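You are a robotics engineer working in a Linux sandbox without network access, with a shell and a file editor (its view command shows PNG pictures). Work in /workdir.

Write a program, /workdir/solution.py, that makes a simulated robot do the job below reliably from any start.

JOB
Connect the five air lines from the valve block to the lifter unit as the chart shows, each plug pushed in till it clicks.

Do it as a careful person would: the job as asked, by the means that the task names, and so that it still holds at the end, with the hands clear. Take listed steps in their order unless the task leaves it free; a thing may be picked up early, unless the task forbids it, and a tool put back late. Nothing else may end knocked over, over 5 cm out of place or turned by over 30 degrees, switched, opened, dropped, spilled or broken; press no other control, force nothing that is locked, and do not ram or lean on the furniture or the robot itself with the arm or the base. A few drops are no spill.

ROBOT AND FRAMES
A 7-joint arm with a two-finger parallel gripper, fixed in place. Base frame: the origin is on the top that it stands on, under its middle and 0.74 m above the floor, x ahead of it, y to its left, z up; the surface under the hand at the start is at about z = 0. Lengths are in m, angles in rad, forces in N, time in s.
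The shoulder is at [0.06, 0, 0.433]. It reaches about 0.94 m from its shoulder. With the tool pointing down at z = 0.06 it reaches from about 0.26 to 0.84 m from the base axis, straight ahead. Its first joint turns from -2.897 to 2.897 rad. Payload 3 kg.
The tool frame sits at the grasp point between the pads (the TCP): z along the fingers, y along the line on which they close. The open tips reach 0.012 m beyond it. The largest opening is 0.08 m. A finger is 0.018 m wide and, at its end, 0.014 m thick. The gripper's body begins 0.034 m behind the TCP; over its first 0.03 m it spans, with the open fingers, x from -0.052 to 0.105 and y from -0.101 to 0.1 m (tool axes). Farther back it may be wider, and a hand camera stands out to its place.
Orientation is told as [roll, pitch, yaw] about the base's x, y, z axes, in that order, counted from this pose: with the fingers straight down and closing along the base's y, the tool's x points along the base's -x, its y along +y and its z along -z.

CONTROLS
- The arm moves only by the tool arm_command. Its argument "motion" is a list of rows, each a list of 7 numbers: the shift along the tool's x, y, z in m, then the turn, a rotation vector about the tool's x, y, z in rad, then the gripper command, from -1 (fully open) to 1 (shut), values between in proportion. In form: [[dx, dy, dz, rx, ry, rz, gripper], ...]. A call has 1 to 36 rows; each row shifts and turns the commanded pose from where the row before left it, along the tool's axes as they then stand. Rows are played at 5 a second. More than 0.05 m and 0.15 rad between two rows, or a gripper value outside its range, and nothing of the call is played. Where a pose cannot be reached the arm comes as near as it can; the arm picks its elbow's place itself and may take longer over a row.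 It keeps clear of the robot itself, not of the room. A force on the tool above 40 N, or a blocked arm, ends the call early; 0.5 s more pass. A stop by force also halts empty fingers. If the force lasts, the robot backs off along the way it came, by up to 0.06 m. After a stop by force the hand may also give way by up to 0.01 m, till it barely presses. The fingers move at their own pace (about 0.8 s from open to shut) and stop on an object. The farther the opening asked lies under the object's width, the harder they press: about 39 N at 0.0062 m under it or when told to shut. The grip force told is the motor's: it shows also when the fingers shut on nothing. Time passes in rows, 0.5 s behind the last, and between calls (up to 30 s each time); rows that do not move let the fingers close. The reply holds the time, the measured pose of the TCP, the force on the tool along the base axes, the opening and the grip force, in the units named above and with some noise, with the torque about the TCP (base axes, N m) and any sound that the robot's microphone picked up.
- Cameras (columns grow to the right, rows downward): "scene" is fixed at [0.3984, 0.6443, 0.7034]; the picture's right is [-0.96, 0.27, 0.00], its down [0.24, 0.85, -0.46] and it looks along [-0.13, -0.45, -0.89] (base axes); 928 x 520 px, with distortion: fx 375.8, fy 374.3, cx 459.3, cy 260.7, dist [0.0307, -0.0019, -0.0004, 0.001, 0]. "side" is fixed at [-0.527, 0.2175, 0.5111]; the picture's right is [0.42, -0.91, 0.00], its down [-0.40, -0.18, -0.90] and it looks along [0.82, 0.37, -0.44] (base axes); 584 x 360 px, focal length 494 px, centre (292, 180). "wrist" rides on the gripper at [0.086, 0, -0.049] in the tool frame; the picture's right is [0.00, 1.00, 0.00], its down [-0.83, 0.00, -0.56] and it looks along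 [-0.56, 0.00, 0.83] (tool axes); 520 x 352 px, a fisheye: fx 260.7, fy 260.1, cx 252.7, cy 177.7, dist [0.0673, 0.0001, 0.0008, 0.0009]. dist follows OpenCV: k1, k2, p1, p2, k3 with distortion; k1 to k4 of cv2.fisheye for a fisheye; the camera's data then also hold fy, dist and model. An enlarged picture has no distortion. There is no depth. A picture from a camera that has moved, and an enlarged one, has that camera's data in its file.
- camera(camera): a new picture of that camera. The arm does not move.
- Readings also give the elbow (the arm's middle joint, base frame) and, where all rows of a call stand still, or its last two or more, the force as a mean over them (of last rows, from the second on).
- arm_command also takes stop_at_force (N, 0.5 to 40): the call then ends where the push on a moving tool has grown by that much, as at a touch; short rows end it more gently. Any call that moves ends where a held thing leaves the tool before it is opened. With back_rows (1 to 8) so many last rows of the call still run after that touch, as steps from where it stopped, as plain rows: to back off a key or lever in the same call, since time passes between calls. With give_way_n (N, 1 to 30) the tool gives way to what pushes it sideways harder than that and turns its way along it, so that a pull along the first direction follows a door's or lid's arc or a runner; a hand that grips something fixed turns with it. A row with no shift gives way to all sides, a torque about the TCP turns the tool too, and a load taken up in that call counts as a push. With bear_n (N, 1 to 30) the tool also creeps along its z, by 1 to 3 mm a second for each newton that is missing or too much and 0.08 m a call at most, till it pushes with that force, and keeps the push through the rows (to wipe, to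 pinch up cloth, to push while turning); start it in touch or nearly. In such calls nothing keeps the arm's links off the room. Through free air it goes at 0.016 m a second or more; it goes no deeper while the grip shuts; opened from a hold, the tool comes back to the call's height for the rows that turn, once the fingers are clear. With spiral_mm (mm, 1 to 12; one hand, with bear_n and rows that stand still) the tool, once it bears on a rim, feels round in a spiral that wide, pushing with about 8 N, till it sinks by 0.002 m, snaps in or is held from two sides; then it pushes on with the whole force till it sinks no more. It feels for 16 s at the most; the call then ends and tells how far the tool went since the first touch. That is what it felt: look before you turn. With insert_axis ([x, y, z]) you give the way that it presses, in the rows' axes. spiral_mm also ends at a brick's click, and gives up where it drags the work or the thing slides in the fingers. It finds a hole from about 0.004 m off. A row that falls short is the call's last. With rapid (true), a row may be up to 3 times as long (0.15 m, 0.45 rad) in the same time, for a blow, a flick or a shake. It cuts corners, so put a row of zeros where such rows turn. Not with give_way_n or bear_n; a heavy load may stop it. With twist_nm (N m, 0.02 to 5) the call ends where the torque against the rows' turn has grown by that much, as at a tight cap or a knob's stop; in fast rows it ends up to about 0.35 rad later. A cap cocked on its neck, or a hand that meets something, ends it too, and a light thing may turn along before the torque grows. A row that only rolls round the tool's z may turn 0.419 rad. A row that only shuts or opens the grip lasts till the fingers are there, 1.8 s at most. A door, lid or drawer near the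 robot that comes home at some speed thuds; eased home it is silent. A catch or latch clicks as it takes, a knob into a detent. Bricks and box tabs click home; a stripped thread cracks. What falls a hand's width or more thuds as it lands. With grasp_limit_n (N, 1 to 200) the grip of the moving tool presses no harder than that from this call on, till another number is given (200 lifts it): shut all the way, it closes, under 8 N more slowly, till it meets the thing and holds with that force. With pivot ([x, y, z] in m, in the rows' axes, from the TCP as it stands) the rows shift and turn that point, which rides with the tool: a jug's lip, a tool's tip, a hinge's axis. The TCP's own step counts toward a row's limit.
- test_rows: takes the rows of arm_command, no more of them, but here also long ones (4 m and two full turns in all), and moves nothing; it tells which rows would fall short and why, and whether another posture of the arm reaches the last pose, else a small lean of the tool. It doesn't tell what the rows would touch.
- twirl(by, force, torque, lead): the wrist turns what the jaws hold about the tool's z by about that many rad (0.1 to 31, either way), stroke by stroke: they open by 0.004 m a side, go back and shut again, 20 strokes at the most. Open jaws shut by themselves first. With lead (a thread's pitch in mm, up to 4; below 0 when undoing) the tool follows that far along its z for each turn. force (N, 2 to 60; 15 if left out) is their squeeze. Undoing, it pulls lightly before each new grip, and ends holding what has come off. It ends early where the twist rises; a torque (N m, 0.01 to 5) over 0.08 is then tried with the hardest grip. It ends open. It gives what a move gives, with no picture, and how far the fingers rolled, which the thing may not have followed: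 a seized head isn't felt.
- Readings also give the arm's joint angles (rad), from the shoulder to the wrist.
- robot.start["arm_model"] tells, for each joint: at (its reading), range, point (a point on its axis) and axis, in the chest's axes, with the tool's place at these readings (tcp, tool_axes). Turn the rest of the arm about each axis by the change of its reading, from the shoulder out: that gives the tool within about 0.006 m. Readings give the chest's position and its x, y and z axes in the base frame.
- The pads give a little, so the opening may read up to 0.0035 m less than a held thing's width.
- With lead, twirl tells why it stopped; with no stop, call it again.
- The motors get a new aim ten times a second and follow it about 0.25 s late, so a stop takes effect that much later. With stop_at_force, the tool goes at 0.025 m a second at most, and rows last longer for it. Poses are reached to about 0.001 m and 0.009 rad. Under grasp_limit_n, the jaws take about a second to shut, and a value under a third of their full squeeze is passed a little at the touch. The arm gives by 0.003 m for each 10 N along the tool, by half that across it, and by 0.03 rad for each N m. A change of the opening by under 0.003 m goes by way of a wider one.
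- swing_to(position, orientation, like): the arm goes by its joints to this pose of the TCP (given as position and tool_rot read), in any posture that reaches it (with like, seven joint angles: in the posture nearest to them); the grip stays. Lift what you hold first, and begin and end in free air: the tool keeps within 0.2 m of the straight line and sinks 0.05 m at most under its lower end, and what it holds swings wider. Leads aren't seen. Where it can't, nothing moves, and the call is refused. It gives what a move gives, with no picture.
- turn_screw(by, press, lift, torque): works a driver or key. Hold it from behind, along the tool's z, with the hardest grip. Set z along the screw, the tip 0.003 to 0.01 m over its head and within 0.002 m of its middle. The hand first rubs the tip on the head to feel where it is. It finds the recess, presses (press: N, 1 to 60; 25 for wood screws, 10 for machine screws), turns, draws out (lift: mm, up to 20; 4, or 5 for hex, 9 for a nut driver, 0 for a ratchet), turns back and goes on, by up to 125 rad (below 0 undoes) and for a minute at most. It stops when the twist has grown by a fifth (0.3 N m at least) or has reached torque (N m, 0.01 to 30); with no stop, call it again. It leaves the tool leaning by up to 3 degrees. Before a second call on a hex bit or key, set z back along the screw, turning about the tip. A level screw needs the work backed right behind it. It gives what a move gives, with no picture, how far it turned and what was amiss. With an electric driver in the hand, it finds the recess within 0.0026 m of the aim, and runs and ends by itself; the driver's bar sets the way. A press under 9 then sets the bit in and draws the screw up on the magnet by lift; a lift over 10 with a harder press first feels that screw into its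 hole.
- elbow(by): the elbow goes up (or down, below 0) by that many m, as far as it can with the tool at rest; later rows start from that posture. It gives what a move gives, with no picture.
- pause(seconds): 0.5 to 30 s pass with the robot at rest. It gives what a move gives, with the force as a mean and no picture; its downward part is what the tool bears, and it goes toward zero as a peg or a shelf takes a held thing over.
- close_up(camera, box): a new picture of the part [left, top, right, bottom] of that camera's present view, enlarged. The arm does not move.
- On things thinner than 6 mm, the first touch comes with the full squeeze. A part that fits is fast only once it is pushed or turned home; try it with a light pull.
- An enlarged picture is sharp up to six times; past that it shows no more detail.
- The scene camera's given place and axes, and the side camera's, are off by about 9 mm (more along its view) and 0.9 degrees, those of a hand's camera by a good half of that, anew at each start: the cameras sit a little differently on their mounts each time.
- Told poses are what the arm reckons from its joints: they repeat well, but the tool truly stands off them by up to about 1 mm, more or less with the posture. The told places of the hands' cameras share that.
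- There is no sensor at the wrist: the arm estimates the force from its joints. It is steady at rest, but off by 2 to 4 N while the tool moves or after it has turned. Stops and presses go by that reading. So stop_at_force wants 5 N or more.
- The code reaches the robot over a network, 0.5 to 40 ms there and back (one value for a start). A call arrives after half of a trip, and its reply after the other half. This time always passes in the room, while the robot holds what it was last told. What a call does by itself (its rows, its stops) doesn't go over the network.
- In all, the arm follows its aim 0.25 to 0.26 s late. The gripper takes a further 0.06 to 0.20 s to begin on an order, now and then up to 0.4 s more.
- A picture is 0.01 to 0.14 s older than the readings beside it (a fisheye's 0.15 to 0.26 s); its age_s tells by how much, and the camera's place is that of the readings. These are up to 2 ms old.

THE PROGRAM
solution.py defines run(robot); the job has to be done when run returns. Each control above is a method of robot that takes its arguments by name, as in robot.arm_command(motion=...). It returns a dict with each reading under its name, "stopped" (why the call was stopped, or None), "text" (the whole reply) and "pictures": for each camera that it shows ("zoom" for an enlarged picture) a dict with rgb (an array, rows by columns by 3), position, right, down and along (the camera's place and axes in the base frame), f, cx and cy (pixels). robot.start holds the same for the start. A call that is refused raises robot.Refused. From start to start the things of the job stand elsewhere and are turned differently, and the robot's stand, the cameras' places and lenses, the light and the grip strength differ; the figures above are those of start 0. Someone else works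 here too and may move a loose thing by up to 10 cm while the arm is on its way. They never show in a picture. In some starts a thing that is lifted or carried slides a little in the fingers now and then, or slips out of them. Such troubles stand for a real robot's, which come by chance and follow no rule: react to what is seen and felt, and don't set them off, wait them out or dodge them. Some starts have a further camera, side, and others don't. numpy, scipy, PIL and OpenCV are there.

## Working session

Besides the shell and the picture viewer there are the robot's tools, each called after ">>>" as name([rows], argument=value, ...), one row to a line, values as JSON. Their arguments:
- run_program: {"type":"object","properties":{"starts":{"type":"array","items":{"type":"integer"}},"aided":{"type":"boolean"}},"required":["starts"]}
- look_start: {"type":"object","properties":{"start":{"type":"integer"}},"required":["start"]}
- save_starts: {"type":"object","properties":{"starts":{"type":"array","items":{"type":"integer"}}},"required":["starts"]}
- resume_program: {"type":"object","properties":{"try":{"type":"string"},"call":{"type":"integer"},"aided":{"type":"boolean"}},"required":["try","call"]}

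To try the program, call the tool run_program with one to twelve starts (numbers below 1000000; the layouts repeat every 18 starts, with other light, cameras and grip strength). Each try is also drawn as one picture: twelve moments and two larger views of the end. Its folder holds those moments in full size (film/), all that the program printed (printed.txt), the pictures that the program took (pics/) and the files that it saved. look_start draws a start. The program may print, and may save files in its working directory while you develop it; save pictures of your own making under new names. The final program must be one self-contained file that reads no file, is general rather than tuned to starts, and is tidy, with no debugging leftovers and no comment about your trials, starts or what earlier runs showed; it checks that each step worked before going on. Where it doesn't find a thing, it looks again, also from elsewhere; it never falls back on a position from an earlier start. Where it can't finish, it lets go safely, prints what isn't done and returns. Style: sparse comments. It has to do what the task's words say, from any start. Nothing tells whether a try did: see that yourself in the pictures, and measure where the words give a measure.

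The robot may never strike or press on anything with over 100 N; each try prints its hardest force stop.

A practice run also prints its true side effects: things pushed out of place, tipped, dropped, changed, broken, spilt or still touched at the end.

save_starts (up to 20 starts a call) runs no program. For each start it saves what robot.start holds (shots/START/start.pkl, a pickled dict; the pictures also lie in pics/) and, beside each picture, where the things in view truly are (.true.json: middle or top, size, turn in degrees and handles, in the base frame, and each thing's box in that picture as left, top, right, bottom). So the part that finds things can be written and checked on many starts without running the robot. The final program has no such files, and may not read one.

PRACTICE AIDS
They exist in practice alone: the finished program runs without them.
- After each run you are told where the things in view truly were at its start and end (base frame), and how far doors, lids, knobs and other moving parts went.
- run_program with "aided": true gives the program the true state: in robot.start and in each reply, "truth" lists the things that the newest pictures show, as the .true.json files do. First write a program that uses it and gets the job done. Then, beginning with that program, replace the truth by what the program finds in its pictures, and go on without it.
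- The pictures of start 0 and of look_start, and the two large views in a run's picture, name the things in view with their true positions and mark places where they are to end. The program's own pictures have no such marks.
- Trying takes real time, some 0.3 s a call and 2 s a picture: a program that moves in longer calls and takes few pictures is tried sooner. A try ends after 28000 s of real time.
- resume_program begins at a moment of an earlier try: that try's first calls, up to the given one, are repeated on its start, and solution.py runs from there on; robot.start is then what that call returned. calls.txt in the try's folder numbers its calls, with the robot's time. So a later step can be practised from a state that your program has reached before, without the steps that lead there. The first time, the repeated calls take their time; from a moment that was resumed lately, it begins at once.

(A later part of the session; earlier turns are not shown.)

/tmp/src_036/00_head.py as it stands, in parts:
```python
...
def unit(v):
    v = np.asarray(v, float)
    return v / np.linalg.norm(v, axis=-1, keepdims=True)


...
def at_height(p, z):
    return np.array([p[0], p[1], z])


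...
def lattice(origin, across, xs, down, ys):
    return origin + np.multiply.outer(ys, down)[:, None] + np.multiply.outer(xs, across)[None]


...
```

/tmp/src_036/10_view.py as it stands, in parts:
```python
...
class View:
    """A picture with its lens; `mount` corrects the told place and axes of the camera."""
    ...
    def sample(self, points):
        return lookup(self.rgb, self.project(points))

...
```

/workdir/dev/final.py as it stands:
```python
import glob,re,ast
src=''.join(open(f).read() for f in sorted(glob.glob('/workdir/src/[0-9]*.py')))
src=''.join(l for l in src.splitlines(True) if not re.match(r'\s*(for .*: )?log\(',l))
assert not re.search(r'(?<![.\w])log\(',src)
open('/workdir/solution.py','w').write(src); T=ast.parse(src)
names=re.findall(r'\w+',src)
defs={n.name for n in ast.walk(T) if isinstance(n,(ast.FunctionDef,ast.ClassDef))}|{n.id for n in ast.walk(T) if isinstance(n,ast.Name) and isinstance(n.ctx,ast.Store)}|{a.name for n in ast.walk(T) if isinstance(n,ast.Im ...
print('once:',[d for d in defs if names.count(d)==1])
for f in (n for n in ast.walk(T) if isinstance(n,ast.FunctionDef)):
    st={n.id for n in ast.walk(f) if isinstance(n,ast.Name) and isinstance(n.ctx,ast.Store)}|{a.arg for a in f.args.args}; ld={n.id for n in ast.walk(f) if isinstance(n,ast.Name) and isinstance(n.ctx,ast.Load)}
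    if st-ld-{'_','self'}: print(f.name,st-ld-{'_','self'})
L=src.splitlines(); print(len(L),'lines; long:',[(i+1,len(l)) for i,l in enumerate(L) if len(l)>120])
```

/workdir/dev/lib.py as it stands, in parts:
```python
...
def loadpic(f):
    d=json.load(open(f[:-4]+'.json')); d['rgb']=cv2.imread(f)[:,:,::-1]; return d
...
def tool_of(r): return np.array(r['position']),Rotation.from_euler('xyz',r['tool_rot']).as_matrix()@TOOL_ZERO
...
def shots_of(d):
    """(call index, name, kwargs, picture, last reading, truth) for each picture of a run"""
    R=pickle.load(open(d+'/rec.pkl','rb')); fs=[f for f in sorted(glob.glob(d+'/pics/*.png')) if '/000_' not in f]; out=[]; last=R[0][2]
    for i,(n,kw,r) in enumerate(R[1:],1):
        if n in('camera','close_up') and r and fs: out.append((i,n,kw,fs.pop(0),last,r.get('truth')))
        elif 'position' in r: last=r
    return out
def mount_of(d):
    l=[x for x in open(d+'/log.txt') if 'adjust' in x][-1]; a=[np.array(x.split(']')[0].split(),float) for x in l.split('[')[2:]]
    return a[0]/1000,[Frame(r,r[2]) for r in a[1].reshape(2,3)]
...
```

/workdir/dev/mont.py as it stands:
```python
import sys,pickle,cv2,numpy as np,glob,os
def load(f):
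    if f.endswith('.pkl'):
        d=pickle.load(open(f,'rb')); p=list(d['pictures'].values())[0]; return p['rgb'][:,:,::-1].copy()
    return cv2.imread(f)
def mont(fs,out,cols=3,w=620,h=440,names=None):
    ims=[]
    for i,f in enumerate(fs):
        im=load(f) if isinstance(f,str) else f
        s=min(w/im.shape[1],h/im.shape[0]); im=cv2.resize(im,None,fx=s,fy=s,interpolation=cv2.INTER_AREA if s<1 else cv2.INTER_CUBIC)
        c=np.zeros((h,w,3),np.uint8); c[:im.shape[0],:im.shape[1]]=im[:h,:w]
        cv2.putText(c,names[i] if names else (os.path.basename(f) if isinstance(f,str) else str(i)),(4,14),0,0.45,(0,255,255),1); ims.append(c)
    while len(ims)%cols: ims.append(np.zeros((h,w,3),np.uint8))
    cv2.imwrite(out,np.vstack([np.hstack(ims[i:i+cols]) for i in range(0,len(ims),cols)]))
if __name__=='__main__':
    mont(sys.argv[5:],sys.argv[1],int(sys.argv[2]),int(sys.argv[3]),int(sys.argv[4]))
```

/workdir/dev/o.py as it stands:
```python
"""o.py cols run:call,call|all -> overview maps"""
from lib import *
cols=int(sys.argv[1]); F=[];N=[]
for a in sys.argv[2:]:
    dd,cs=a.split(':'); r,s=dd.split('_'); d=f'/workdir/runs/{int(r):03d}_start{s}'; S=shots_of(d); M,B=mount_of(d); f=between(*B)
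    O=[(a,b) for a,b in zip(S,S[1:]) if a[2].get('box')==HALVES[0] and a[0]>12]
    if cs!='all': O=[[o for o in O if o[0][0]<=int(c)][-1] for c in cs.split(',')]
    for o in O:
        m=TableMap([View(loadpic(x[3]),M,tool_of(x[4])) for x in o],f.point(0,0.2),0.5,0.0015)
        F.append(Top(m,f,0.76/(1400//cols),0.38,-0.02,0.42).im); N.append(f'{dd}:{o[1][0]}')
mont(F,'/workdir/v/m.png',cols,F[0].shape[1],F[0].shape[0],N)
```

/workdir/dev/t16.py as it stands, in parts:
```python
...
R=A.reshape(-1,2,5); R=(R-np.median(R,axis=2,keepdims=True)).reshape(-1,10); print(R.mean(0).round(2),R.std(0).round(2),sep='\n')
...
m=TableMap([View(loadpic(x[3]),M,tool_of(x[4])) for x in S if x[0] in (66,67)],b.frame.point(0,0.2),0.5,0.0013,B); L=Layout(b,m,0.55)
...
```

>>> run_program(starts=[10800,10804,10805,10807,10808,10809,10810,10811,10812,10813,10816,10817])

```text
start 10800: the program ran to its end; ended at 492 s after 311 calls; force stops 0; side effects: none; picture: runs/036_start10800/film.png
truly, at the start (base frame, m): red air line middle [0.128, 0.663, 0.003]; red plug middle [0.233, 0.606, 0.008], turned -133.0 degrees; red plug middle [0.193, 0.562, 0.008], turned -133.0 degrees; blue air line middle [0.01, 0.408, 0.003]; blue plug middle [0.107, 0.338, 0.008], turned -140.0 degrees; blue plug middle [0.061, 0.3, 0.008], turned -140.0 degrees; yellow air line middle [0.234, 0.724, 0.005]; yellow plug middle [0.347, 0.681, 0.007], turned -128.0 degrees; yellow plug middle [0.315, 0.641, 0.007], turned -121.0 degrees; black air line middle [0.089, 0.512, 0.003]; black plug middle [0.207, 0.491, 0.008], turned -114.0 degrees; black plug middle [0.183, 0.437, 0.008], turned -114.0 degrees; green air line middle [0.283, 0.672, 0.003]; green plug middle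 [0.384, 0.606, 0.008], turned -139.0 degrees; green plug middle [0.338, 0.567, 0.008], turned -134.0 degrees; air line chart middle [0.473, 0.311, 0.133], turned -126.0 degrees
truly, at the end (base frame, m): red air line middle [0.262, 0.531, 0.027]; red plug middle [0.206, 0.367, 0.042], turned -135.0 degrees; red plug middle [0.425, 0.586, 0.042], turned 48.0 degrees; blue air line middle [0.238, 0.538, 0.028]; blue plug middle [0.396, 0.558, 0.042], turned 45.0 degrees; blue plug middle [0.234, 0.395, 0.042], turned -135.0 degrees; yellow air line middle [0.202, 0.475, 0.021]; yellow plug middle [0.368, 0.53, 0.042], turned -134.0 degrees; yellow plug middle [0.149, 0.311, 0.042], turned -135.0 degrees; black air line middle [0.175, 0.447, 0.02]; black plug middle [0.34, 0.501, 0.042], turned -135.0 degrees; black plug middle [0.121, 0.282, 0.042], turned -135.0 degrees; green air line middle [0.17, 0.481, 0.02]; green plug middle [0.312, 0.473, 0.042], turned -135.0 degrees; green plug middle [0.177, 0.339, 0.042], turned -135.0 degrees; air line chart middle [0.473, 0.311, 0.133], turned -126.0 degrees
All five air lines are connected.

start 10804: the program ran to its end; ended at 479 s after 277 calls; force stops 0; side effects: none; picture: runs/036_start10804/film.png
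truly, at the start (base frame, m): red air line middle [0.124, 0.569, 0.005]; red plug middle [0.232, 0.511, 0.007], turned -133.0 degrees; red plug middle [0.188, 0.471, 0.007], turned -131.0 degrees; blue air line middle [-0.096, 0.449, 0.003]; blue plug middle [0.024, 0.451, 0.008], turned -104.0 degrees; blue plug middle [0.01, 0.393, 0.008], turned -104.0 degrees; yellow air line middle [0.243, 0.72, 0.006]; yellow plug middle [0.359, 0.696, 0.007], turned -114.0 degrees; yellow plug middle [0.336, 0.641, 0.007], turned -123.0 degrees; black air line middle [0.086, 0.498, 0.004]; black plug middle [0.176, 0.426, 0.007], turned -144.0 degrees; black plug middle [0.136, 0.386, 0.008], turned -142.0 degrees; green air line middle [0.246, 0.7, 0.003]; green plug middle [0.302, 0.587, 0.008], turned -167.0 degrees; green plug middle [0.237, 0.586, 0.008], turned -163.0 degrees; air line chart middle [0.464, 0.286, 0.133], turned -139.0 degrees
truly, at the end (base frame, m): red air line middle [0.259, 0.532, 0.02]; red plug middle [0.425, 0.586, 0.042], turned -134.0 degrees; red plug middle [0.206, 0.367, 0.042], turned -135.0 degrees; blue air line middle [0.238, 0.538, 0.028]; blue plug middle [0.396, 0.558, 0.042], turned 44.0 degrees; blue plug middle [0.234, 0.395, 0.042], turned -135.0 degrees; yellow air line middle [0.202, 0.475, 0.022]; yellow plug middle [0.368, 0.53, 0.042], turned -134.0 degrees; yellow plug middle [0.149, 0.311, 0.042], turned -135.0 degrees; black air line middle [0.177, 0.447, 0.023]; black plug middle [0.121, 0.282, 0.042], turned 44.0 degrees; black plug middle [0.34, 0.501, 0.042], turned 46.0 degrees; green air line middle [0.169, 0.48, 0.021]; green plug middle [0.312, 0.473, 0.042], turned -135.0 degrees; green plug middle [0.177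, 0.339, 0.042], turned -135.0 degrees; air line chart middle [0.464, 0.286, 0.133], turned -139.0 degrees
All five air lines are connected.

start 10805: the program ran to its end; ended at 460 s after 284 calls; force stops 0; side effects: none; picture: runs/036_start10805/film.png
truly, at the start (base frame, m): red air line middle [0.511, 0.347, 0.003]; red plug middle [0.57, 0.242, 0.008], turned -165.0 degrees; red plug middle [0.512, 0.227, 0.008], turned -165.0 degrees; blue air line middle [0.343, 0.258, 0.003]; blue plug middle [0.375, 0.143, 0.008], turned -179.0 degrees; blue plug middle [0.315, 0.142, 0.008], turned -179.0 degrees; yellow air line middle [0.722, 0.277, 0.003]; yellow plug middle [0.808, 0.194, 0.008], turned -148.0 degrees; yellow plug middle [0.757, 0.163, 0.008], turned -148.0 degrees; black air line middle [0.418, 0.318, 0.003]; black plug middle [0.451, 0.203, 0.008], turned -179.0 degrees; black plug middle [0.391, 0.202, 0.008], turned -179.0 degrees; green air line middle [0.617, 0.34, 0.003]; green plug middle [0.68, 0.238, 0.008], turned -163.0 degrees; green plug middle [0.623, 0.221, 0.008], turned -163.0 degrees
truly, at the end (base frame, m): red air line middle [0.608, 0.195, 0.024]; red plug middle [0.765, 0.114, 0.042], turned -179.0 degrees; red plug middle [0.455, 0.114, 0.042], turned -180.0 degrees; blue air line middle [0.608, 0.214, 0.021]; blue plug middle [0.725, 0.114, 0.042], turned -180.0 degrees; blue plug middle [0.495, 0.114, 0.042], turned -179.0 degrees; yellow air line middle [0.53, 0.193, 0.024]; yellow plug middle [0.685, 0.114, 0.042], turned -180.0 degrees; yellow plug middle [0.375, 0.114, 0.042], turned 180.0 degrees; black air line middle [0.489, 0.194, 0.026]; black plug middle [0.645, 0.114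, 0.042], turned -180.0 degrees; black plug middle [0.335, 0.114, 0.042], turned -180.0 degrees; green air line middle [0.51, 0.218, 0.016]; green plug middle [0.605, 0.114, 0.042], turned -179.0 degrees; green plug middle [0.415, 0.114, 0.042], turned 180.0 degrees; air line chart middle [0.449, -0.135, 0.133], turned -173.0 degrees
All five air lines are connected.

start 10807: the program ran to its end; ended at 460 s after 267 calls; force stops 0; side effects: none; picture: runs/036_start10807/film.png
truly, at the start (base frame, m): red air line middle [0.436, 0.312, 0.003]; red plug middle [0.52, 0.225, 0.008], turned -150.0 degrees; red plug middle [0.468, 0.196, 0.008], turned -150.0 degrees; blue air line middle [0.315, 0.294, 0.003]; blue plug middle [0.323, 0.169, 0.008], turned 156.0 degrees; blue plug middle [0.268, 0.193, 0.008], turned 156.0 degrees; yellow air line middle [0.769, 0.212, 0.003]; yellow plug middle [0.837, 0.113, 0.008], turned -160.0 degrees; yellow plug middle [0.781, 0.093, 0.008], turned -160.0 degrees; black air line middle [0.382, 0.366, 0.004]; black plug middle [0.411, 0.25, 0.007], turned -179.0 degrees; black plug middle [0.353, 0.25, 0.008], turned 180.0 degrees; green air line middle [0.57, 0.335, 0.003]; green plug middle [0.651, 0.246, 0.008], turned -153.0 degrees; green plug middle [0.597, 0.218, 0.008], turned -153.0 degrees; air line chart middle [0.471, -0.129, 0.133], turned 180.0 degrees
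truly, at the end (base frame, m): red air line middle [0.556, 0.196, 0.031]; red plug middle [0.715, 0.114, 0.042], turned 180.0 degrees; red plug middle [0.405, 0.114, 0.042], turned -180.0 degrees; blue air line middle [0.551, 0.213, 0.021]; blue plug middle [0.675, 0.114, 0.042], turned -180.0 degrees; blue plug middle [0.445, 0.114, 0.042], turned -180.0 degrees; yellow air line middle [0.48, 0.194, 0.025]; yellow plug middle [0.635, 0.114, 0.042], turned -180.0 degrees; yellow plug middle [0.325, 0.114, 0.042], turned 180.0 degrees; black air line middle [0.44, 0.194, 0.024]; black plug middle [0.595, 0.114, 0.042], turned -180.0 degrees; black plug middle [0.285, 0.114, 0.042], turned 180.0 degrees; green air line middle [0.456, 0.218, 0.016]; green plug middle [0.555, 0.114, 0.042], turned -179.0 degrees; green plug middle [0.365, 0.114, 0.042], turned 180.0 degrees; air line chart middle [0.471, -0.129, 0.133], turned 180.0 degrees
All five air lines are connected.

start 10808: the program ran to its end; ended at 457 s after 286 calls; force stops 1, the hardest at 40 N; side effects: none; picture: runs/036_start10808/film.png
truly, at the start (base frame, m): red air line middle [0.562, 0.394, 0.003]; red plug middle [0.57, 0.274, 0.008], turned 170.0 degrees; red plug middle [0.512, 0.285, 0.008], turned 170.0 degrees; blue air line middle [0.357, 0.428, 0.003]; blue plug middle [0.392, 0.313, 0.008], turned -177.0 degrees; blue plug middle [0.333, 0.31, 0.008], turned -177.0 degrees; yellow air line middle [0.785, 0.322, 0.004]; yellow plug middle [0.848, 0.221, 0.008], turned -161.0 degrees; yellow plug middle [0.792, 0.201, 0.007], turned -170.0 degrees; black air line middle [0.48, 0.296, 0.003]; black plug middle [0.566, 0.206, 0.008], turned -177.0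 degrees; black plug middle [0.506, 0.203, 0.008], turned -177.0 degrees; green air line middle [0.701, 0.378, 0.005]; green plug middle [0.685, 0.263, 0.007], turned 155.0 degrees; green plug middle [0.629, 0.28, 0.007], turned 162.0 degrees
truly, at the end (base frame, m): red air line middle [0.611, 0.231, 0.028]; red plug middle [0.455, 0.164, 0.042], turned -180.0 degrees; red plug middle [0.765, 0.164, 0.042], turned -180.0 degrees; blue air line middle [0.606, 0.264, 0.022]; blue plug middle [0.725, 0.164, 0.042], turned -179.0 degrees; blue plug middle [0.495, 0.164, 0.043], turned -179.0 degrees; yellow air line middle [0.532, 0.246, 0.029]; yellow plug middle [0.685, 0.164, 0.042], turned -179.0 degrees; yellow plug middle [0.375, 0.164, 0.042], turned 180.0 degrees; black air line middle [0.484, 0.237, 0.023]; black plug middle [0.645, 0.164, 0.042], turned -180.0 degrees; black plug middle [0.335, 0.164, 0.042], turned 180.0 degrees; green air line middle [0.508, 0.269, 0.022]; green plug middle [0.605, 0.164, 0.042], turned 0.0 degrees; green plug middle [0.415, 0.164, 0.042], turned 180.0 degrees; air line chart middle [0.467, -0.073, 0.133], turned 176.0 degrees
All five air lines are connected.

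start 10809: the program ran to its end; ended at 613 s after 380 calls; force stops 0; side effects: none; picture: runs/036_start10809/film.png
truly, at the start (base frame, m): red air line middle [0.533, 0.478, 0.003]; red plug middle [0.592, 0.374, 0.008], turned -164.0 degrees; red plug middle [0.535, 0.358, 0.008], turned -164.0 degrees; blue air line middle [0.33, 0.393, 0.003]; blue plug middle [0.284, 0.283, 0.008], turned 143.0 degrees; blue plug middle [0.236, 0.319, 0.008], turned 143.0 degrees; yellow air line middle [0.74, 0.381, 0.003]; yellow plug middle [0.788, 0.271, 0.008], turned -171.0 degrees; yellow plug middle [0.729, 0.262, 0.008], turned -171.0 degrees; black air line middle [0.412, 0.445, 0.005]; black plug middle [0.444, 0.329, 0.008], turned -177.0 degrees; black plug middle [0.39, 0.329, 0.007], turned 179.0 degrees; green air line middle [0.538, 0.389, 0.007]; green plug middle [0.55, 0.269, 0.008], turned 168.0 degrees; green plug middle [0.492, 0.281, 0.008], turned 168.0 degrees
truly, at the end (base frame, m): red air line middle [0.56, 0.292, 0.025]; red plug middle [0.405, 0.214, 0.042], turned 180.0 degrees; red plug middle [0.715, 0.214, 0.042], turned 0.0 degrees; blue air line middle [0.556, 0.314, 0.022]; blue plug middle [0.675, 0.214, 0.042], turned -179.0 degrees; blue plug middle [0.445, 0.214, 0.042], turned -180.0 degrees; yellow air line middle [0.479, 0.292, 0.02]; yellow plug middle [0.635, 0.214, 0.042], turned -180.0 degrees; yellow plug middle [0.325, 0.214, 0.042], turned 180.0 degrees; black air line middle [0.44, 0.266, 0.025]; black plug middle [0.285, 0.214, 0.042], turned 178.0 degrees; black plug middle [0.595, 0.214, 0.042], turned -179.0 degrees; green air line middle [0.458, 0.32, 0.019]; green plug middle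 [0.555, 0.214, 0.042], turned -180.0 degrees; green plug middle [0.365, 0.214, 0.042], turned 180.0 degrees; air line chart middle [0.463, -0.023, 0.133], turned 177.0 degrees
All five air lines are connected.

start 10810: the program ran to its end; ended at 434 s after 278 calls; force stops 1, the hardest at 40 N; side effects: none; picture: runs/036_start10810/film.png
truly, at the start (base frame, m): red air line middle [0.095, 0.648, 0.003]; red plug middle [0.212, 0.622, 0.008], turned -116.0 degrees; red plug middle [0.186, 0.569, 0.008], turned -117.0 degrees; blue air line middle [-0.04, 0.386, 0.003]; blue plug middle [0.063, 0.333, 0.008], turned -131.0 degrees; blue plug middle [0.032, 0.288, 0.008], turned -132.0 degrees; yellow air line middle [0.275, 0.725, 0.003]; yellow plug middle [0.383, 0.674, 0.008], turned -130.0 degrees; yellow plug middle [0.344, 0.628, 0.008], turned -130.0 degrees; black air line middle [0.047, 0.494, 0.005]; black plug middle [0.15, 0.451, 0.007], turned 73.0 degrees; black plug middle [0.101, 0.393, 0.008], turned 25.0 degrees; green air line middle [0.21, 0.634, 0.003]; green plug middle [0.306, 0.585, 0.008], turned -116.0 degrees; green plug middle [0.28, 0.531, 0.008], turned -116.0 degrees
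truly, at the end (base frame, m): red air line middle [0.258, 0.533, 0.024]; red plug middle [0.425, 0.586, 0.042], turned -135.0 degrees; red plug middle [0.206, 0.367, 0.042], turned -135.0 degrees; blue air line middle [0.243, 0.546, 0.022]; blue plug middle [0.396, 0.558, 0.042], turned -134.0 degrees; blue plug middle [0.234, 0.395, 0.042], turned -135.0 degrees; yellow air line middle [0.202, 0.475, 0.022]; yellow plug middle [0.368, 0.53, 0.043], turned -134.0 degrees; yellow plug middle [0.149, 0.31, 0.042], turned -135.0 degrees; black air line middle [0.174, 0.447, 0.022]; black plug middle [0.121, 0.282, 0.042], turned 45.0 degrees; black plug middle [0.34, 0.501, 0.042], turned 46.0 degrees; green air line middle [0.18, 0.461, 0.023]; green plug middle [0.177, 0.339, 0.042], turned -135.0 degrees; green plug middle [0.312, 0.473, 0.042], turned -134.0 degrees; air line chart middle [0.491, 0.332, 0.133], turned -142.0 degrees
All five air lines are connected.

start 10811: the program ran to its end; ended at 555 s after 325 calls; force stops 0; side effects: none; picture: runs/036_start10811/film.png
truly, at the start (base frame, m): red air line middle [0.468, 0.392, 0.004]; red plug middle [0.528, 0.308, 0.008], turned -172.0 degrees; red plug middle [0.471, 0.257, 0.007], turned -166.0 degrees; blue air line middle [0.343, 0.474, 0.003]; blue plug middle [0.309, 0.36, 0.008], turned 149.0 degrees; blue plug middle [0.257, 0.391, 0.008], turned 149.0 degrees; yellow air line middle [0.683, 0.443, 0.004]; yellow plug middle [0.737, 0.336, 0.008], turned -168.0 degrees; yellow plug middle [0.677, 0.324, 0.008], turned -167.0 degrees; black air line middle [0.445, 0.446, 0.003]; black plug middle [0.497, 0.338, 0.008], turned -163.0 degrees; black plug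 middle [0.439, 0.327, 0.008], turned -170.0 degrees; green air line middle [0.626, 0.388, 0.004]; green plug middle [0.631, 0.269, 0.008], turned 167.0 degrees; green plug middle [0.572, 0.281, 0.008], turned 167.0 degrees; air line chart middle [0.567, -0.008, 0.133], turned -178.0 degrees
truly, at the end (base frame, m): red air line middle [0.56, 0.293, 0.019]; red plug middle [0.715, 0.214, 0.042], turned -180.0 degrees; red plug middle [0.405, 0.214, 0.042], turned 179.0 degrees; blue air line middle [0.561, 0.311, 0.027]; blue plug middle [0.445, 0.214, 0.042], turned 2.0 degrees; blue plug middle [0.675, 0.214, 0.042], turned 2.0 degrees; yellow air line middle [0.479, 0.293, 0.022]; yellow plug middle [0.635, 0.214, 0.042], turned -179.0 degrees; yellow plug middle [0.325, 0.214, 0.043], turned -179.0 degrees; black air line middle [0.44, 0.293, 0.021]; black plug middle [0.595, 0.214, 0.042], turned -179.0 degrees; black plug middle [0.285, 0.214, 0.042], turned 180.0 degrees; green air line middle [0.457, 0.32, 0.021]; green plug middle [0.555, 0.214, 0.042], turned -179.0 degrees; green plug middle [0.365, 0.214, 0.042], turned -180.0 degrees; air line chart middle [0.567, -0.008, 0.133], turned -178.0 degrees
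All five air lines are connected.

start 10812: the program ran to its end; ended at 468 s after 301 calls; force stops 0; side effects: none; picture: runs/036_start10812/film.png
truly, at the start (base frame, m): red air line middle [0.362, 0.369, 0.003]; red plug middle [0.477, 0.334, 0.008], turned -121.0 degrees; red plug middle [0.446, 0.283, 0.008], turned -121.0 degrees; blue air line middle [0.252, 0.36, 0.005]; blue plug middle [0.344, 0.284, 0.008], turned -144.0 degrees; blue plug middle [0.297, 0.248, 0.007], turned -147.0 degrees; yellow air line middle [0.59, 0.566, 0.003]; yellow plug middle [0.647, 0.46, 0.008], turned -166.0 degrees; yellow plug middle [0.589, 0.446, 0.008], turned -166.0 degrees; black air line middle [0.297, 0.277, 0.003]; black plug middle [0.394, 0.206, 0.008], turned -141.0 degrees; black plug middle [0.347, 0.169, 0.008], turned -141.0 degrees; green air line middle [0.478, 0.505, 0.003]; green plug middle [0.547, 0.408, 0.008], turned -159.0 degrees; green plug middle [0.491, 0.386, 0.008], turned -159.0 degrees; air line chart middle [0.574, 0.023, 0.133], turned -136.0 degrees
truly, at the end (base frame, m): red air line middle [0.507, 0.356, 0.02]; red plug middle [0.672, 0.41, 0.042], turned -135.0 degrees; red plug middle [0.453, 0.19, 0.042], turned -136.0 degrees; blue air line middle [0.492, 0.37, 0.022]; blue plug middle [0.481, 0.219, 0.042], turned 45.0 degrees; blue plug middle [0.644, 0.381, 0.042], turned 45.0 degrees; yellow air line middle [0.449, 0.3, 0.025]; yellow plug middle [0.616, 0.353, 0.042], turned -135.0 degrees; yellow plug middle [0.397, 0.134, 0.042], turned -135.0 degrees; black air line middle [0.422, 0.27, 0.021]; black plug middle [0.588, 0.325, 0.042], turned -135.0 degrees; black plug middle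 [0.368, 0.105, 0.042], turned -135.0 degrees; green air line middle [0.416, 0.303, 0.021]; green plug middle [0.559, 0.296, 0.042], turned -135.0 degrees; green plug middle [0.425, 0.162, 0.042], turned -135.0 degrees; air line chart middle [0.574, 0.023, 0.133], turned -136.0 degrees
All five air lines are connected.

start 10813: the program ran to its end; ended at 597 s after 356 calls; force stops 0; side effects: none; picture: runs/036_start10813/film.png
truly, at the start (base frame, m): red air line middle [0.361, 0.473, 0.003]; red plug middle [0.474, 0.434, 0.008], turned -124.0 degrees; red plug middle [0.441, 0.384, 0.008], turned -124.0 degrees; blue air line middle [0.206, 0.21, 0.003]; blue plug middle [0.318, 0.168, 0.008], turned -124.0 degrees; blue plug middle [0.284, 0.119, 0.008], turned -124.0 degrees; yellow air line middle [0.555, 0.514, 0.003]; yellow plug middle [0.675, 0.509, 0.008], turned -107.0 degrees; yellow plug middle [0.658, 0.452, 0.008], turned -107.0 degrees; black air line middle [0.4, 0.349, 0.003]; black plug middle [0.48, 0.255, 0.008], turned -164.0 degrees; black plug middle [0.422, 0.238, 0.008], turned -164.0 degrees; green air line middle [0.444, 0.422, 0.006]; green plug middle [0.542, 0.354, 0.008], turned -141.0 degrees; green plug middle [0.495, 0.316, 0.008], turned -141.0 degrees
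truly, at the end (base frame, m): red air line middle [0.506, 0.356, 0.026]; red plug middle [0.453, 0.19, 0.042], turned -135.0 degrees; red plug middle [0.672, 0.409, 0.042], turned 45.0 degrees; blue air line middle [0.498, 0.373, 0.024]; blue plug middle [0.481, 0.219, 0.042], turned -135.0 degrees; blue plug middle [0.644, 0.381, 0.042], turned 45.0 degrees; yellow air line middle [0.45, 0.299, 0.022]; yellow plug middle [0.616, 0.353, 0.042], turned -135.0 degrees; yellow plug middle [0.397, 0.134, 0.042], turned -135.0 degrees; black air line middle [0.422, 0.269, 0.02]; black plug middle [0.588, 0.325, 0.042], turned -135.0 degrees; black plug middle [0.368, 0.105, 0.042], turned -135.0 degrees; green air line middle [0.416, 0.302, 0.019]; green plug middle [0.559, 0.296, 0.042], turned -134.0 degrees; green plug middle [0.425, 0.162, 0.042], turned -135.0 degrees; air line chart middle [0.761, 0.147, 0.133], turned -130.0 degrees
All five air lines are connected.

start 10816: the program ran to its end; ended at 493 s after 319 calls; force stops 1, the hardest at 40 N; side effects: none; picture: runs/036_start10816/film.png
truly, at the start (base frame, m): red air line middle [0.553, 0.324, 0.003]; red plug middle [0.593, 0.21, 0.008], turned -175.0 degrees; red plug middle [0.533, 0.205, 0.008], turned -175.0 degrees; blue air line middle [0.372, 0.353, 0.003]; blue plug middle [0.394, 0.236, 0.008], turned 176.0 degrees; blue plug middle [0.335, 0.24, 0.008], turned 176.0 degrees; yellow air line middle [0.732, 0.297, 0.003]; yellow plug middle [0.781, 0.188, 0.008], turned -171.0 degrees; yellow plug middle [0.722, 0.178, 0.008], turned -171.0 degrees; black air line middle [0.482, 0.225, 0.003]; black plug middle [0.489, 0.106, 0.008], turned 169.0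 degrees; black plug middle [0.43, 0.117, 0.008], turned 169.0 degrees; green air line middle [0.655, 0.221, 0.003]; green plug middle [0.681, 0.104, 0.008], turned 178.0 degrees; green plug middle [0.621, 0.106, 0.008], turned 178.0 degrees; air line chart middle [0.517, -0.205, 0.133], turned 177.0 degrees
truly, at the end (base frame, m): red air line middle [0.609, 0.145, 0.025]; red plug middle [0.765, 0.064, 0.042], turned -179.0 degrees; red plug middle [0.455, 0.064, 0.042], turned 179.0 degrees; blue air line middle [0.608, 0.164, 0.021]; blue plug middle [0.725, 0.064, 0.042], turned -179.0 degrees; blue plug middle [0.495, 0.064, 0.042], turned 180.0 degrees; yellow air line middle [0.526, 0.138, 0.026]; yellow plug middle [0.685, 0.064, 0.042], turned 0.0 degrees; yellow plug middle [0.375, 0.064, 0.042], turned 180.0 degrees; black air line middle [0.49, 0.142, 0.02]; black plug middle [0.645, 0.064, 0.042], turned -180.0 degrees; black plug middle [0.335, 0.064, 0.042], turned 180.0 degrees; green air line middle [0.511, 0.169, 0.018]; green plug middle [0.605, 0.064, 0.042], turned -180.0 degrees; green plug middle [0.415, 0.064, 0.042], turned 180.0 degrees; air line chart middle [0.517, -0.205, 0.133], turned 177.0 degrees
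All five air lines are connected.

start 10817: the program ran to its end; ended at 614 s after 421 calls; force stops 0; side effects: none; picture: runs/036_start10817/film.png
truly, at the start (base frame, m): red air line middle [0.609, 0.451, 0.003]; red plug middle [0.583, 0.334, 0.008], turned 153.0 degrees; red plug middle [0.529, 0.361, 0.008], turned 153.0 degrees; blue air line middle [0.355, 0.498, 0.003]; blue plug middle [0.389, 0.382, 0.008], turned -178.0 degrees; blue plug middle [0.33, 0.381, 0.008], turned -178.0 degrees; yellow air line middle [0.79, 0.255, 0.003]; yellow plug middle [0.882, 0.179, 0.008], turned -144.0 degrees; black air line middle [0.412, 0.379, 0.003]; black plug middle [0.491, 0.289, 0.008], turned -153.0 degrees; black plug middle [0.438, 0.262, 0.008], turned -153.0 degrees; green air line middle [0.734, 0.393, 0.003]; green plug middle [0.774, 0.281, 0.008], turned -175.0 degrees; green plug middle [0.715, 0.275, 0.008], turned -175.0 degrees
truly, at the end (base frame, m): red air line middle [0.61, 0.292, 0.019]; red plug middle [0.765, 0.214, 0.042], turned 180.0 degrees; red plug middle [0.455, 0.214, 0.042], turned 180.0 degrees; blue air line middle [0.607, 0.313, 0.017]; blue plug middle [0.725, 0.214, 0.041], turned 180.0 degrees; blue plug middle [0.495, 0.214, 0.042], turned -180.0 degrees; yellow air line middle [0.53, 0.293, 0.033]; yellow plug middle [0.375, 0.214, 0.042], turned -180.0 degrees; yellow plug middle [0.685, 0.214, 0.043], turned 2.0 degrees; black air line middle [0.489, 0.293, 0.022]; black plug middle [0.645, 0.214, 0.043], turned -179.0 degrees; black plug middle [0.335, 0.214, 0.042], turned -179.0 degrees; green air line middle [0.515, 0.317, 0.024]; green plug middle [0.415, 0.214, 0.042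], turned -179.0 degrees; green plug middle [0.605, 0.214, 0.042], turned 1.0 degrees; air line chart middle [0.639, -0.031, 0.133], turned 179.0 degrees
All five air lines are connected.
```

```bash
cd /workdir && python dev/final.py; python dev/s.py 36 | sed 's/[0-9]*:[a-z][a-z][a-z][A-E1-5] ok /. /g; s/(1 is at the shoulder)//g; s/real s.*//; s/M M M /MMM /g' | cut -c1-650; grep -h " seat " runs/036*/log.txt | cut -d']' -f2 | tr -s ' ' | tr '\n' '|' | sed 's/seat //g; s/[A-E1-5]://g'
```

```text
once: ['run']
1657 lines; long: []
== 10800 <kygrb> . . . . 112:greC B(plug) ~gre . 152:gre5 B(plug) ~gre^ [162: 4: F changed by as much as was asked] 169:gre5 [180:the tool went since the first touch: [0.0024, -0.002, -0.0017] |  3: i] **180:NO CLICK** ok 193:redB [201: 11: the held thing left the tool] **201:red it slipped out of the fingers** 207:redB B(plug) ~red . . . . END 492s 
== 10804 <rkygb> . . 64:blaE B(plug) ~bla^ . . . 156:yel3 [167:the tool went since the first touch: [0.0022, -0.0033, 0.0031]] **167:NO CLICK** [171:the tool went since the first touch: [-0.0004, -0.0005, 0.0006]] **171:NO CLICK** ok 184:greC **190:BACK OUT** ok . 228:bluA [241:the tool went since the first touch: [0.0012, -0.0029, 0.0031] |  3: i] **241:NO CLICK** ok . END 479s 
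== 10805 <gyrbk> . . <rbky> 65:redB B(line) ~red <bkyr> 79:bluA B(plug) ~blu <ybkr> . . <rbk> 138:redB **144:BACK OUT** ok . . . . 245:bla4 B(plug) ~bla^ . END 460s 
== 10807 <gbykr> . . . . 110:yelD B(reached) ~yel . . . . 209:redB B(line) ~red . . END 460s 
== 10808 <kgryb> 22:blaE [36:the tool went since the first touch: [-0.0007, -0.0042, 0.0015] |  3: ] **36:NO CLICK** ok . . <gyrb> . <ryb> 112:redB B(line) ~red^ 127:redB B(line) ~red [133: 1: F passed its limit at 40 N ] . 165:red1 B(line) ok 185:yelD B(reached) ~yel . . . . END 457s 
== 10809 <kgryb> 22:blaE [29: 8: the held thing left the tool] **29:black it slipped out of the fingers** 35:blaE B(plug) ~bla^ . 76:bla4 B(plug) ~bla 92:bla4 B(plug) ~bla^ . 129:greC B(line) ~gre <ygrb> . . . 207:gre5 B(plug) ~red . 243:redB B(line) ~red^ 258:redB B(plug) ~red . . . 340:blu2 **349:blue it sits badly in the fingers** . END 613s 
== 10810 <kyrgb> 24:blaE **43:SECOND LOOK 0.4357 0.5978 [ 2.5  0.1 -1.** ok . <gyrb> 76:greC B(line) ~gre <yrgb> . 112:yel3 [118: 1: F passed its limit at 40 N ] ok . . 175:greC B(line) ~gre . . . . END 434s 
== 10811 <rkgyb> . <rkygb> 44:red1 B(plug) ~red^ <rkgyb> . . . 126:greC B(line) ~gre <ygb> . M . . . 232:bluA **246:blue it sits badly in the fingers** 255:bluA **269:blue it sits badly in the fingers** . . END 555s 
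== 10812 <rkgyb> . 44:red1 [55:the tool went since the first touch: [0.0041, -0.0045, 0.0041]] **55:NO CLICK** ok 68:blaE **82:SECOND LOOK 0.3922 0.5581 [ 2.6  0.1 -1.** ok <kgby> . 114:greC B(line) ~gre <byg> . . 171:yelD **178:BACK OUT** ok . 215:greC B(plug) ~gre^ MMM 240:greC B(plug) ~gre^ . . END 468s 
== 10813 <kygrb> . 44:bla4 B(plug) ~bla 61:bla4 B(plug) ~bla^ . <gyrb> 99:greC B(line) ~gre 113:greC **125:green it sits badly in the fingers** <ygrb> . . 177:greC B(plug) ~gre^ . . 236:redB B(plug) ~red^ 253:redB B(plug) ~red^ . . 312:bluA B(reached) ok . END 597s 
== 10816 <kgyrb> 22:blaE [28: 1: F passed its limit at 40 N ] **37:SECOND LOOK 0.4441 0.6143 [-2.7  0.1  1.** ok 49:bla4 [57: 9: the held thing left the tool] **57:black it slipped out of the fingers** 63:bla4 **72:black it sits badly in the fingers** . 101:greC B(plug) ~gre . 140:gre5 B(plug) ~gre^ . . . 219:redB B(line) ~red . . . . END 493s 
== 10817 MMM <rbkgy> . MMM 61:red1 [72:the tool went since the first touch: [-0.0007, -0.0079, 0.0033] |  3: ] **72:NO CLICK** ok MMM . M . MMM 149:blaE **163:SECOND LOOK 0.4462 0.6347 [-3.1 -0.1  1.** ok MMM . MMM 211:greC B(plug) ok MMM . MMM 272:yelD B(reached) B(reached) **272:yellow neither its plug nor its tube can** MMM 285:yelD B(reached) ~yel M 304:yelD B(reached) ~yel **311:yellow did not shut on it** 318:yelD B(plug) B(reached) **327:yellow did not shut on it** 334:yelD B(plug) ~yel **343:yellow did not shut on it** 350:yelD B(reached) ~yel 364:yelD B(line) ~yel^ **370:yellow did not shut on it** 377:yelD B(line) ok . END 614s 
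 0.1 -0.2 0.0 0.0 -0.1 0.0| -0.5 0.1 0.0 0.0 0.0 0.0| -0.3 -0.1 0.0 -0.1 0.1 0.0| -0.7 0.0 0.0 -0.1 -0.1 0.0| -0.5 0.0 0.0 -0.1 0.0 0.0| -0.6 0.0 0.0 0.0 -0.1 -0.1| -1.2 0.0 0.1 -0.1 0.0 0.1| -1.1 0.2 -0.2 0.0 -0.2 0.1| -0.2 -0.1 0.0 0.0 0.0 0.0| -0.6 0.2 0.0 0.0 0.0 0.0| 0.2 0.0 0.1 -0.1 0.2 -0.2| -0.2 0.2 0.1 0.0 0.0 0.0| 0.1 0.0 0.2 0.3 0.0 0.0| 0.3 0.1 0.1 0.0 -0.1 -0.2| 0 -0.1 0.1 0.0 -0.1 0.0| -0.2 0.0 0.0 -0.1 0.0 -0.2| 0.2 0.2 0.0 0.1 0.0 0.0| 0 0.1 0.0 0.1 0.0 0.0| -0.6 -0.1 0.2 0.0 0.0 0.0| -0.6 0.0 0.0 0.0 0.0 0.1| 0.9 0.1 0.1 0.0 -0.1 -0.1| -0.1 0.1 0.2 0.0 0.0 0.0| -0.7 -0.2 0.3 0.0 0.1 0.0| -0.9 -0.1 0.0 0.0 0.2 0.2|
```

```bash
cd /workdir && awk -F'[][ ]' '$2>=272 && $2<=392' runs/036_start10817/log.txt | grep -v "plug yel\|MISSING\|soar\|order\|connect\|^\[[0-9]* [0-9]*s\]      " | cut -c1-130; cd dev; sed -i 's/0.76\/(1400\/\/cols),0.38,-0.02,0.42/0.76\/(1400\/\/cols),0.38,-0.08,0.34/' o.py; python o.py 3 36_10817:272,304,318,334,350,364
```

```text
[272 391s] BLOCKED its plug cannot be reached
[272 391s] BLOCKED its plug cannot be reached
[272 391s] FAILED yellow neither its plug nor its tube can be reached
[285 401s] BLOCKED its plug cannot be reached
[286 401s] shift yellow -12.42 [-0.194  0.12 ] [0.085 0.135] [188.   0.   0.] False
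[292 411s] took 0.0025 0.1 4.42 0.202
[304 427s] BLOCKED its plug cannot be reached
[305 427s] shift yellow -4.14 [-0.092  0.244] [0.144 0.069] [199.   0.   0.] False
[311 438s] took 0 4 -0.67 0.333
[311 438s] FAILED yellow the fingers did not shut on it
[320 451s] BLOCKED another line lies against its plug
[320 451s] BLOCKED its plug cannot be reached
[323 452s] grasp 0.7947  cost 30.51 [100.   4.] 0.029 172.4
[327 459s] took 0.0022 12.72 6.09 -0.183
[327 459s] FAILED yellow the fingers did not shut on it
[336 470s] BLOCKED another line lies against its plug
[337 470s] shift yellow -9.092 [-0.107  0.26 ] [0.135 0.086] [174.   0.   0.] False
[343 479s] took 0 4.1 0.36 0.169
[343 479s] FAILED yellow the fingers did not shut on it
[350 489s] BLOCKED its plug cannot be reached
[351 489s] shift yellow -2.076 [-0.128  0.262] [ 0.158 -0.027] [137.   0.  10.] False
[356 498s] took 0.003 0.03011 2.14 -0.002
[365 510s] shift yellow -5.921 [-0.057  0.212] [0.013 0.038] [117.   0.   0.] True
[370 518s] took 0 3.7 2.58 0.038
[370 518s] FAILED yellow the fingers did not shut on it
[380 530s] grasp 0.9836  cost 2.188 [130.   0.] 0.021 5.926
[383 535s] took 0.0135 0.00632 1.13 -0.079
[383 535s] landing [-0.08  0.23  0.  ] 0.001975
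[385 558s] top [ 0.73  0.57 -0.1   1.15 -0.15  1.36  1.28]
[388 565s] grip [ 1.4 -0.2 -0.6] 0.09219 0.6428  port [ 0.2  0.  -0. ] roll 0
[390 570s]    > the tool went since the first touch: [0.0, -0.0081, 0.0004] | heard: snap | stopped in row 3: it sank and bears ag
[390 570s] pushed [40.4 20.5 49.7] [ 2.4  7.  -1.2]
[391 571s] given 0
```

View /workdir/v/m.png

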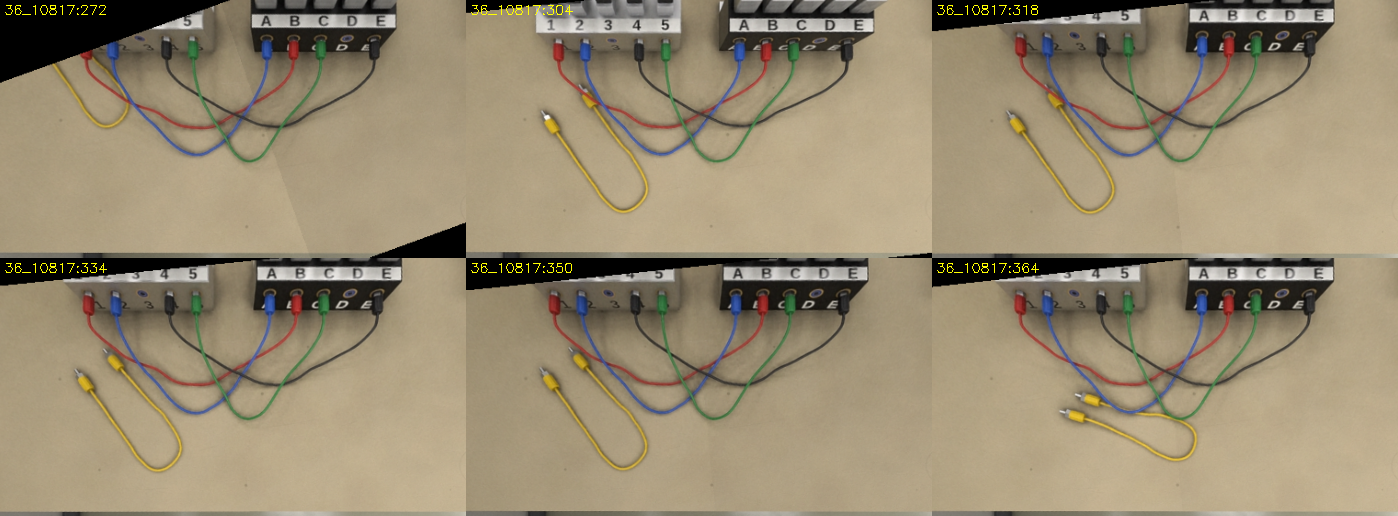

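```bash
cd /workdir/dev && cat > t17.py <<'E'
from lib import *
F=[];N=[]
for a in sys.argv[1:]:
    dd,cs=a.split(':'); r,s=dd.split('_'); d=f'/workdir/runs/{int(r):03d}_start{s}'; S=shots_of(d); M,B=mount_of(d); R=pickle.load(open(d+'/rec.pkl','rb'))
    for c in map(int,cs.split(',')):
        x=[s for s in S if s[0]<=c][-1]; at,ax=tool_of(R[c][2]); v=View(loadpic(x[3]),M,tool_of(x[4]))
        P=lattice(at_height(at,0.002),unit(at_height(ax[:,1],0)),np.arange(-.03,.03,.0002),unit(at_height(ax[:,0],0)),np.arange(-.03,.03,.0002))
        im=v.sample(P).astype(np.uint8)[:,:,::-1].copy()
        for sg in(-1,1): cv2.rectangle(im,(150+sg*30,105),(150+sg*100,195),(255,255,0),1)
        F.append(im); N.append(f'{c} {((v.at-at)@ax).round(2)}')
        for i in range(c-3,c+1): print(i,np.round(R[i][2].get('position',0),4),R[i][2].get('ft_force'),R[i][2].get('width'),(R[i][2].get('stopped') or '')[:40])
mont(F,'/workdir/v/m.png',len(F),300,300,N)
E
python t17.py 36_10817:311,343,370; grep -h -B1 "took" ../runs/0{24,25,33,36}*/log.txt | grep -A1 "] shift" | grep took | awk '{printf "%s/%.0f\n", ($4<0.0008?"miss":"ok"), $5}' | sort | uniq -c | tr -s ' \n' ' '
```

```text
308 [0.639 0.453 0.035] [-0.4, -0.7, 2.4] 0.0115 
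309 [0.639 0.453 0.016] [-1.2, -0.9, 6.8] 0.0115 
310 [0.638 0.453 0.017] [0.6, 0.8, 1.2] 0.0115 
311 [0.638 0.453 0.017] [0.2, 1.1, 1.8] 0.0 
340 [0.656 0.47  0.035] [1.9, 0.1, 0.4] 0.0125 
341 [0.657 0.47  0.016] [-1.7, -0.9, 7.1] 0.0125 
342 [0.656 0.47  0.017] [0.2, 0.2, 1.0] 0.0125 
343 [0.656 0.47  0.017] [-0.2, 0.0, 0.8] 0.0 
367 0 None None 
368 [0.608 0.423 0.036] [1.8, -1.8, 1.3] 0.012 
369 [0.608 0.423 0.016] [-1.0, 0.1, 3.5] 0.0123 
370 [0.609 0.423 0.016] [-0.5, 0.5, 3.8] 0.0 
 4 miss/4 35 ok/-0 4 ok/-1 55 ok/0 23 ok/1 6 ok/2 1 ok/3 1 ok/4 
```

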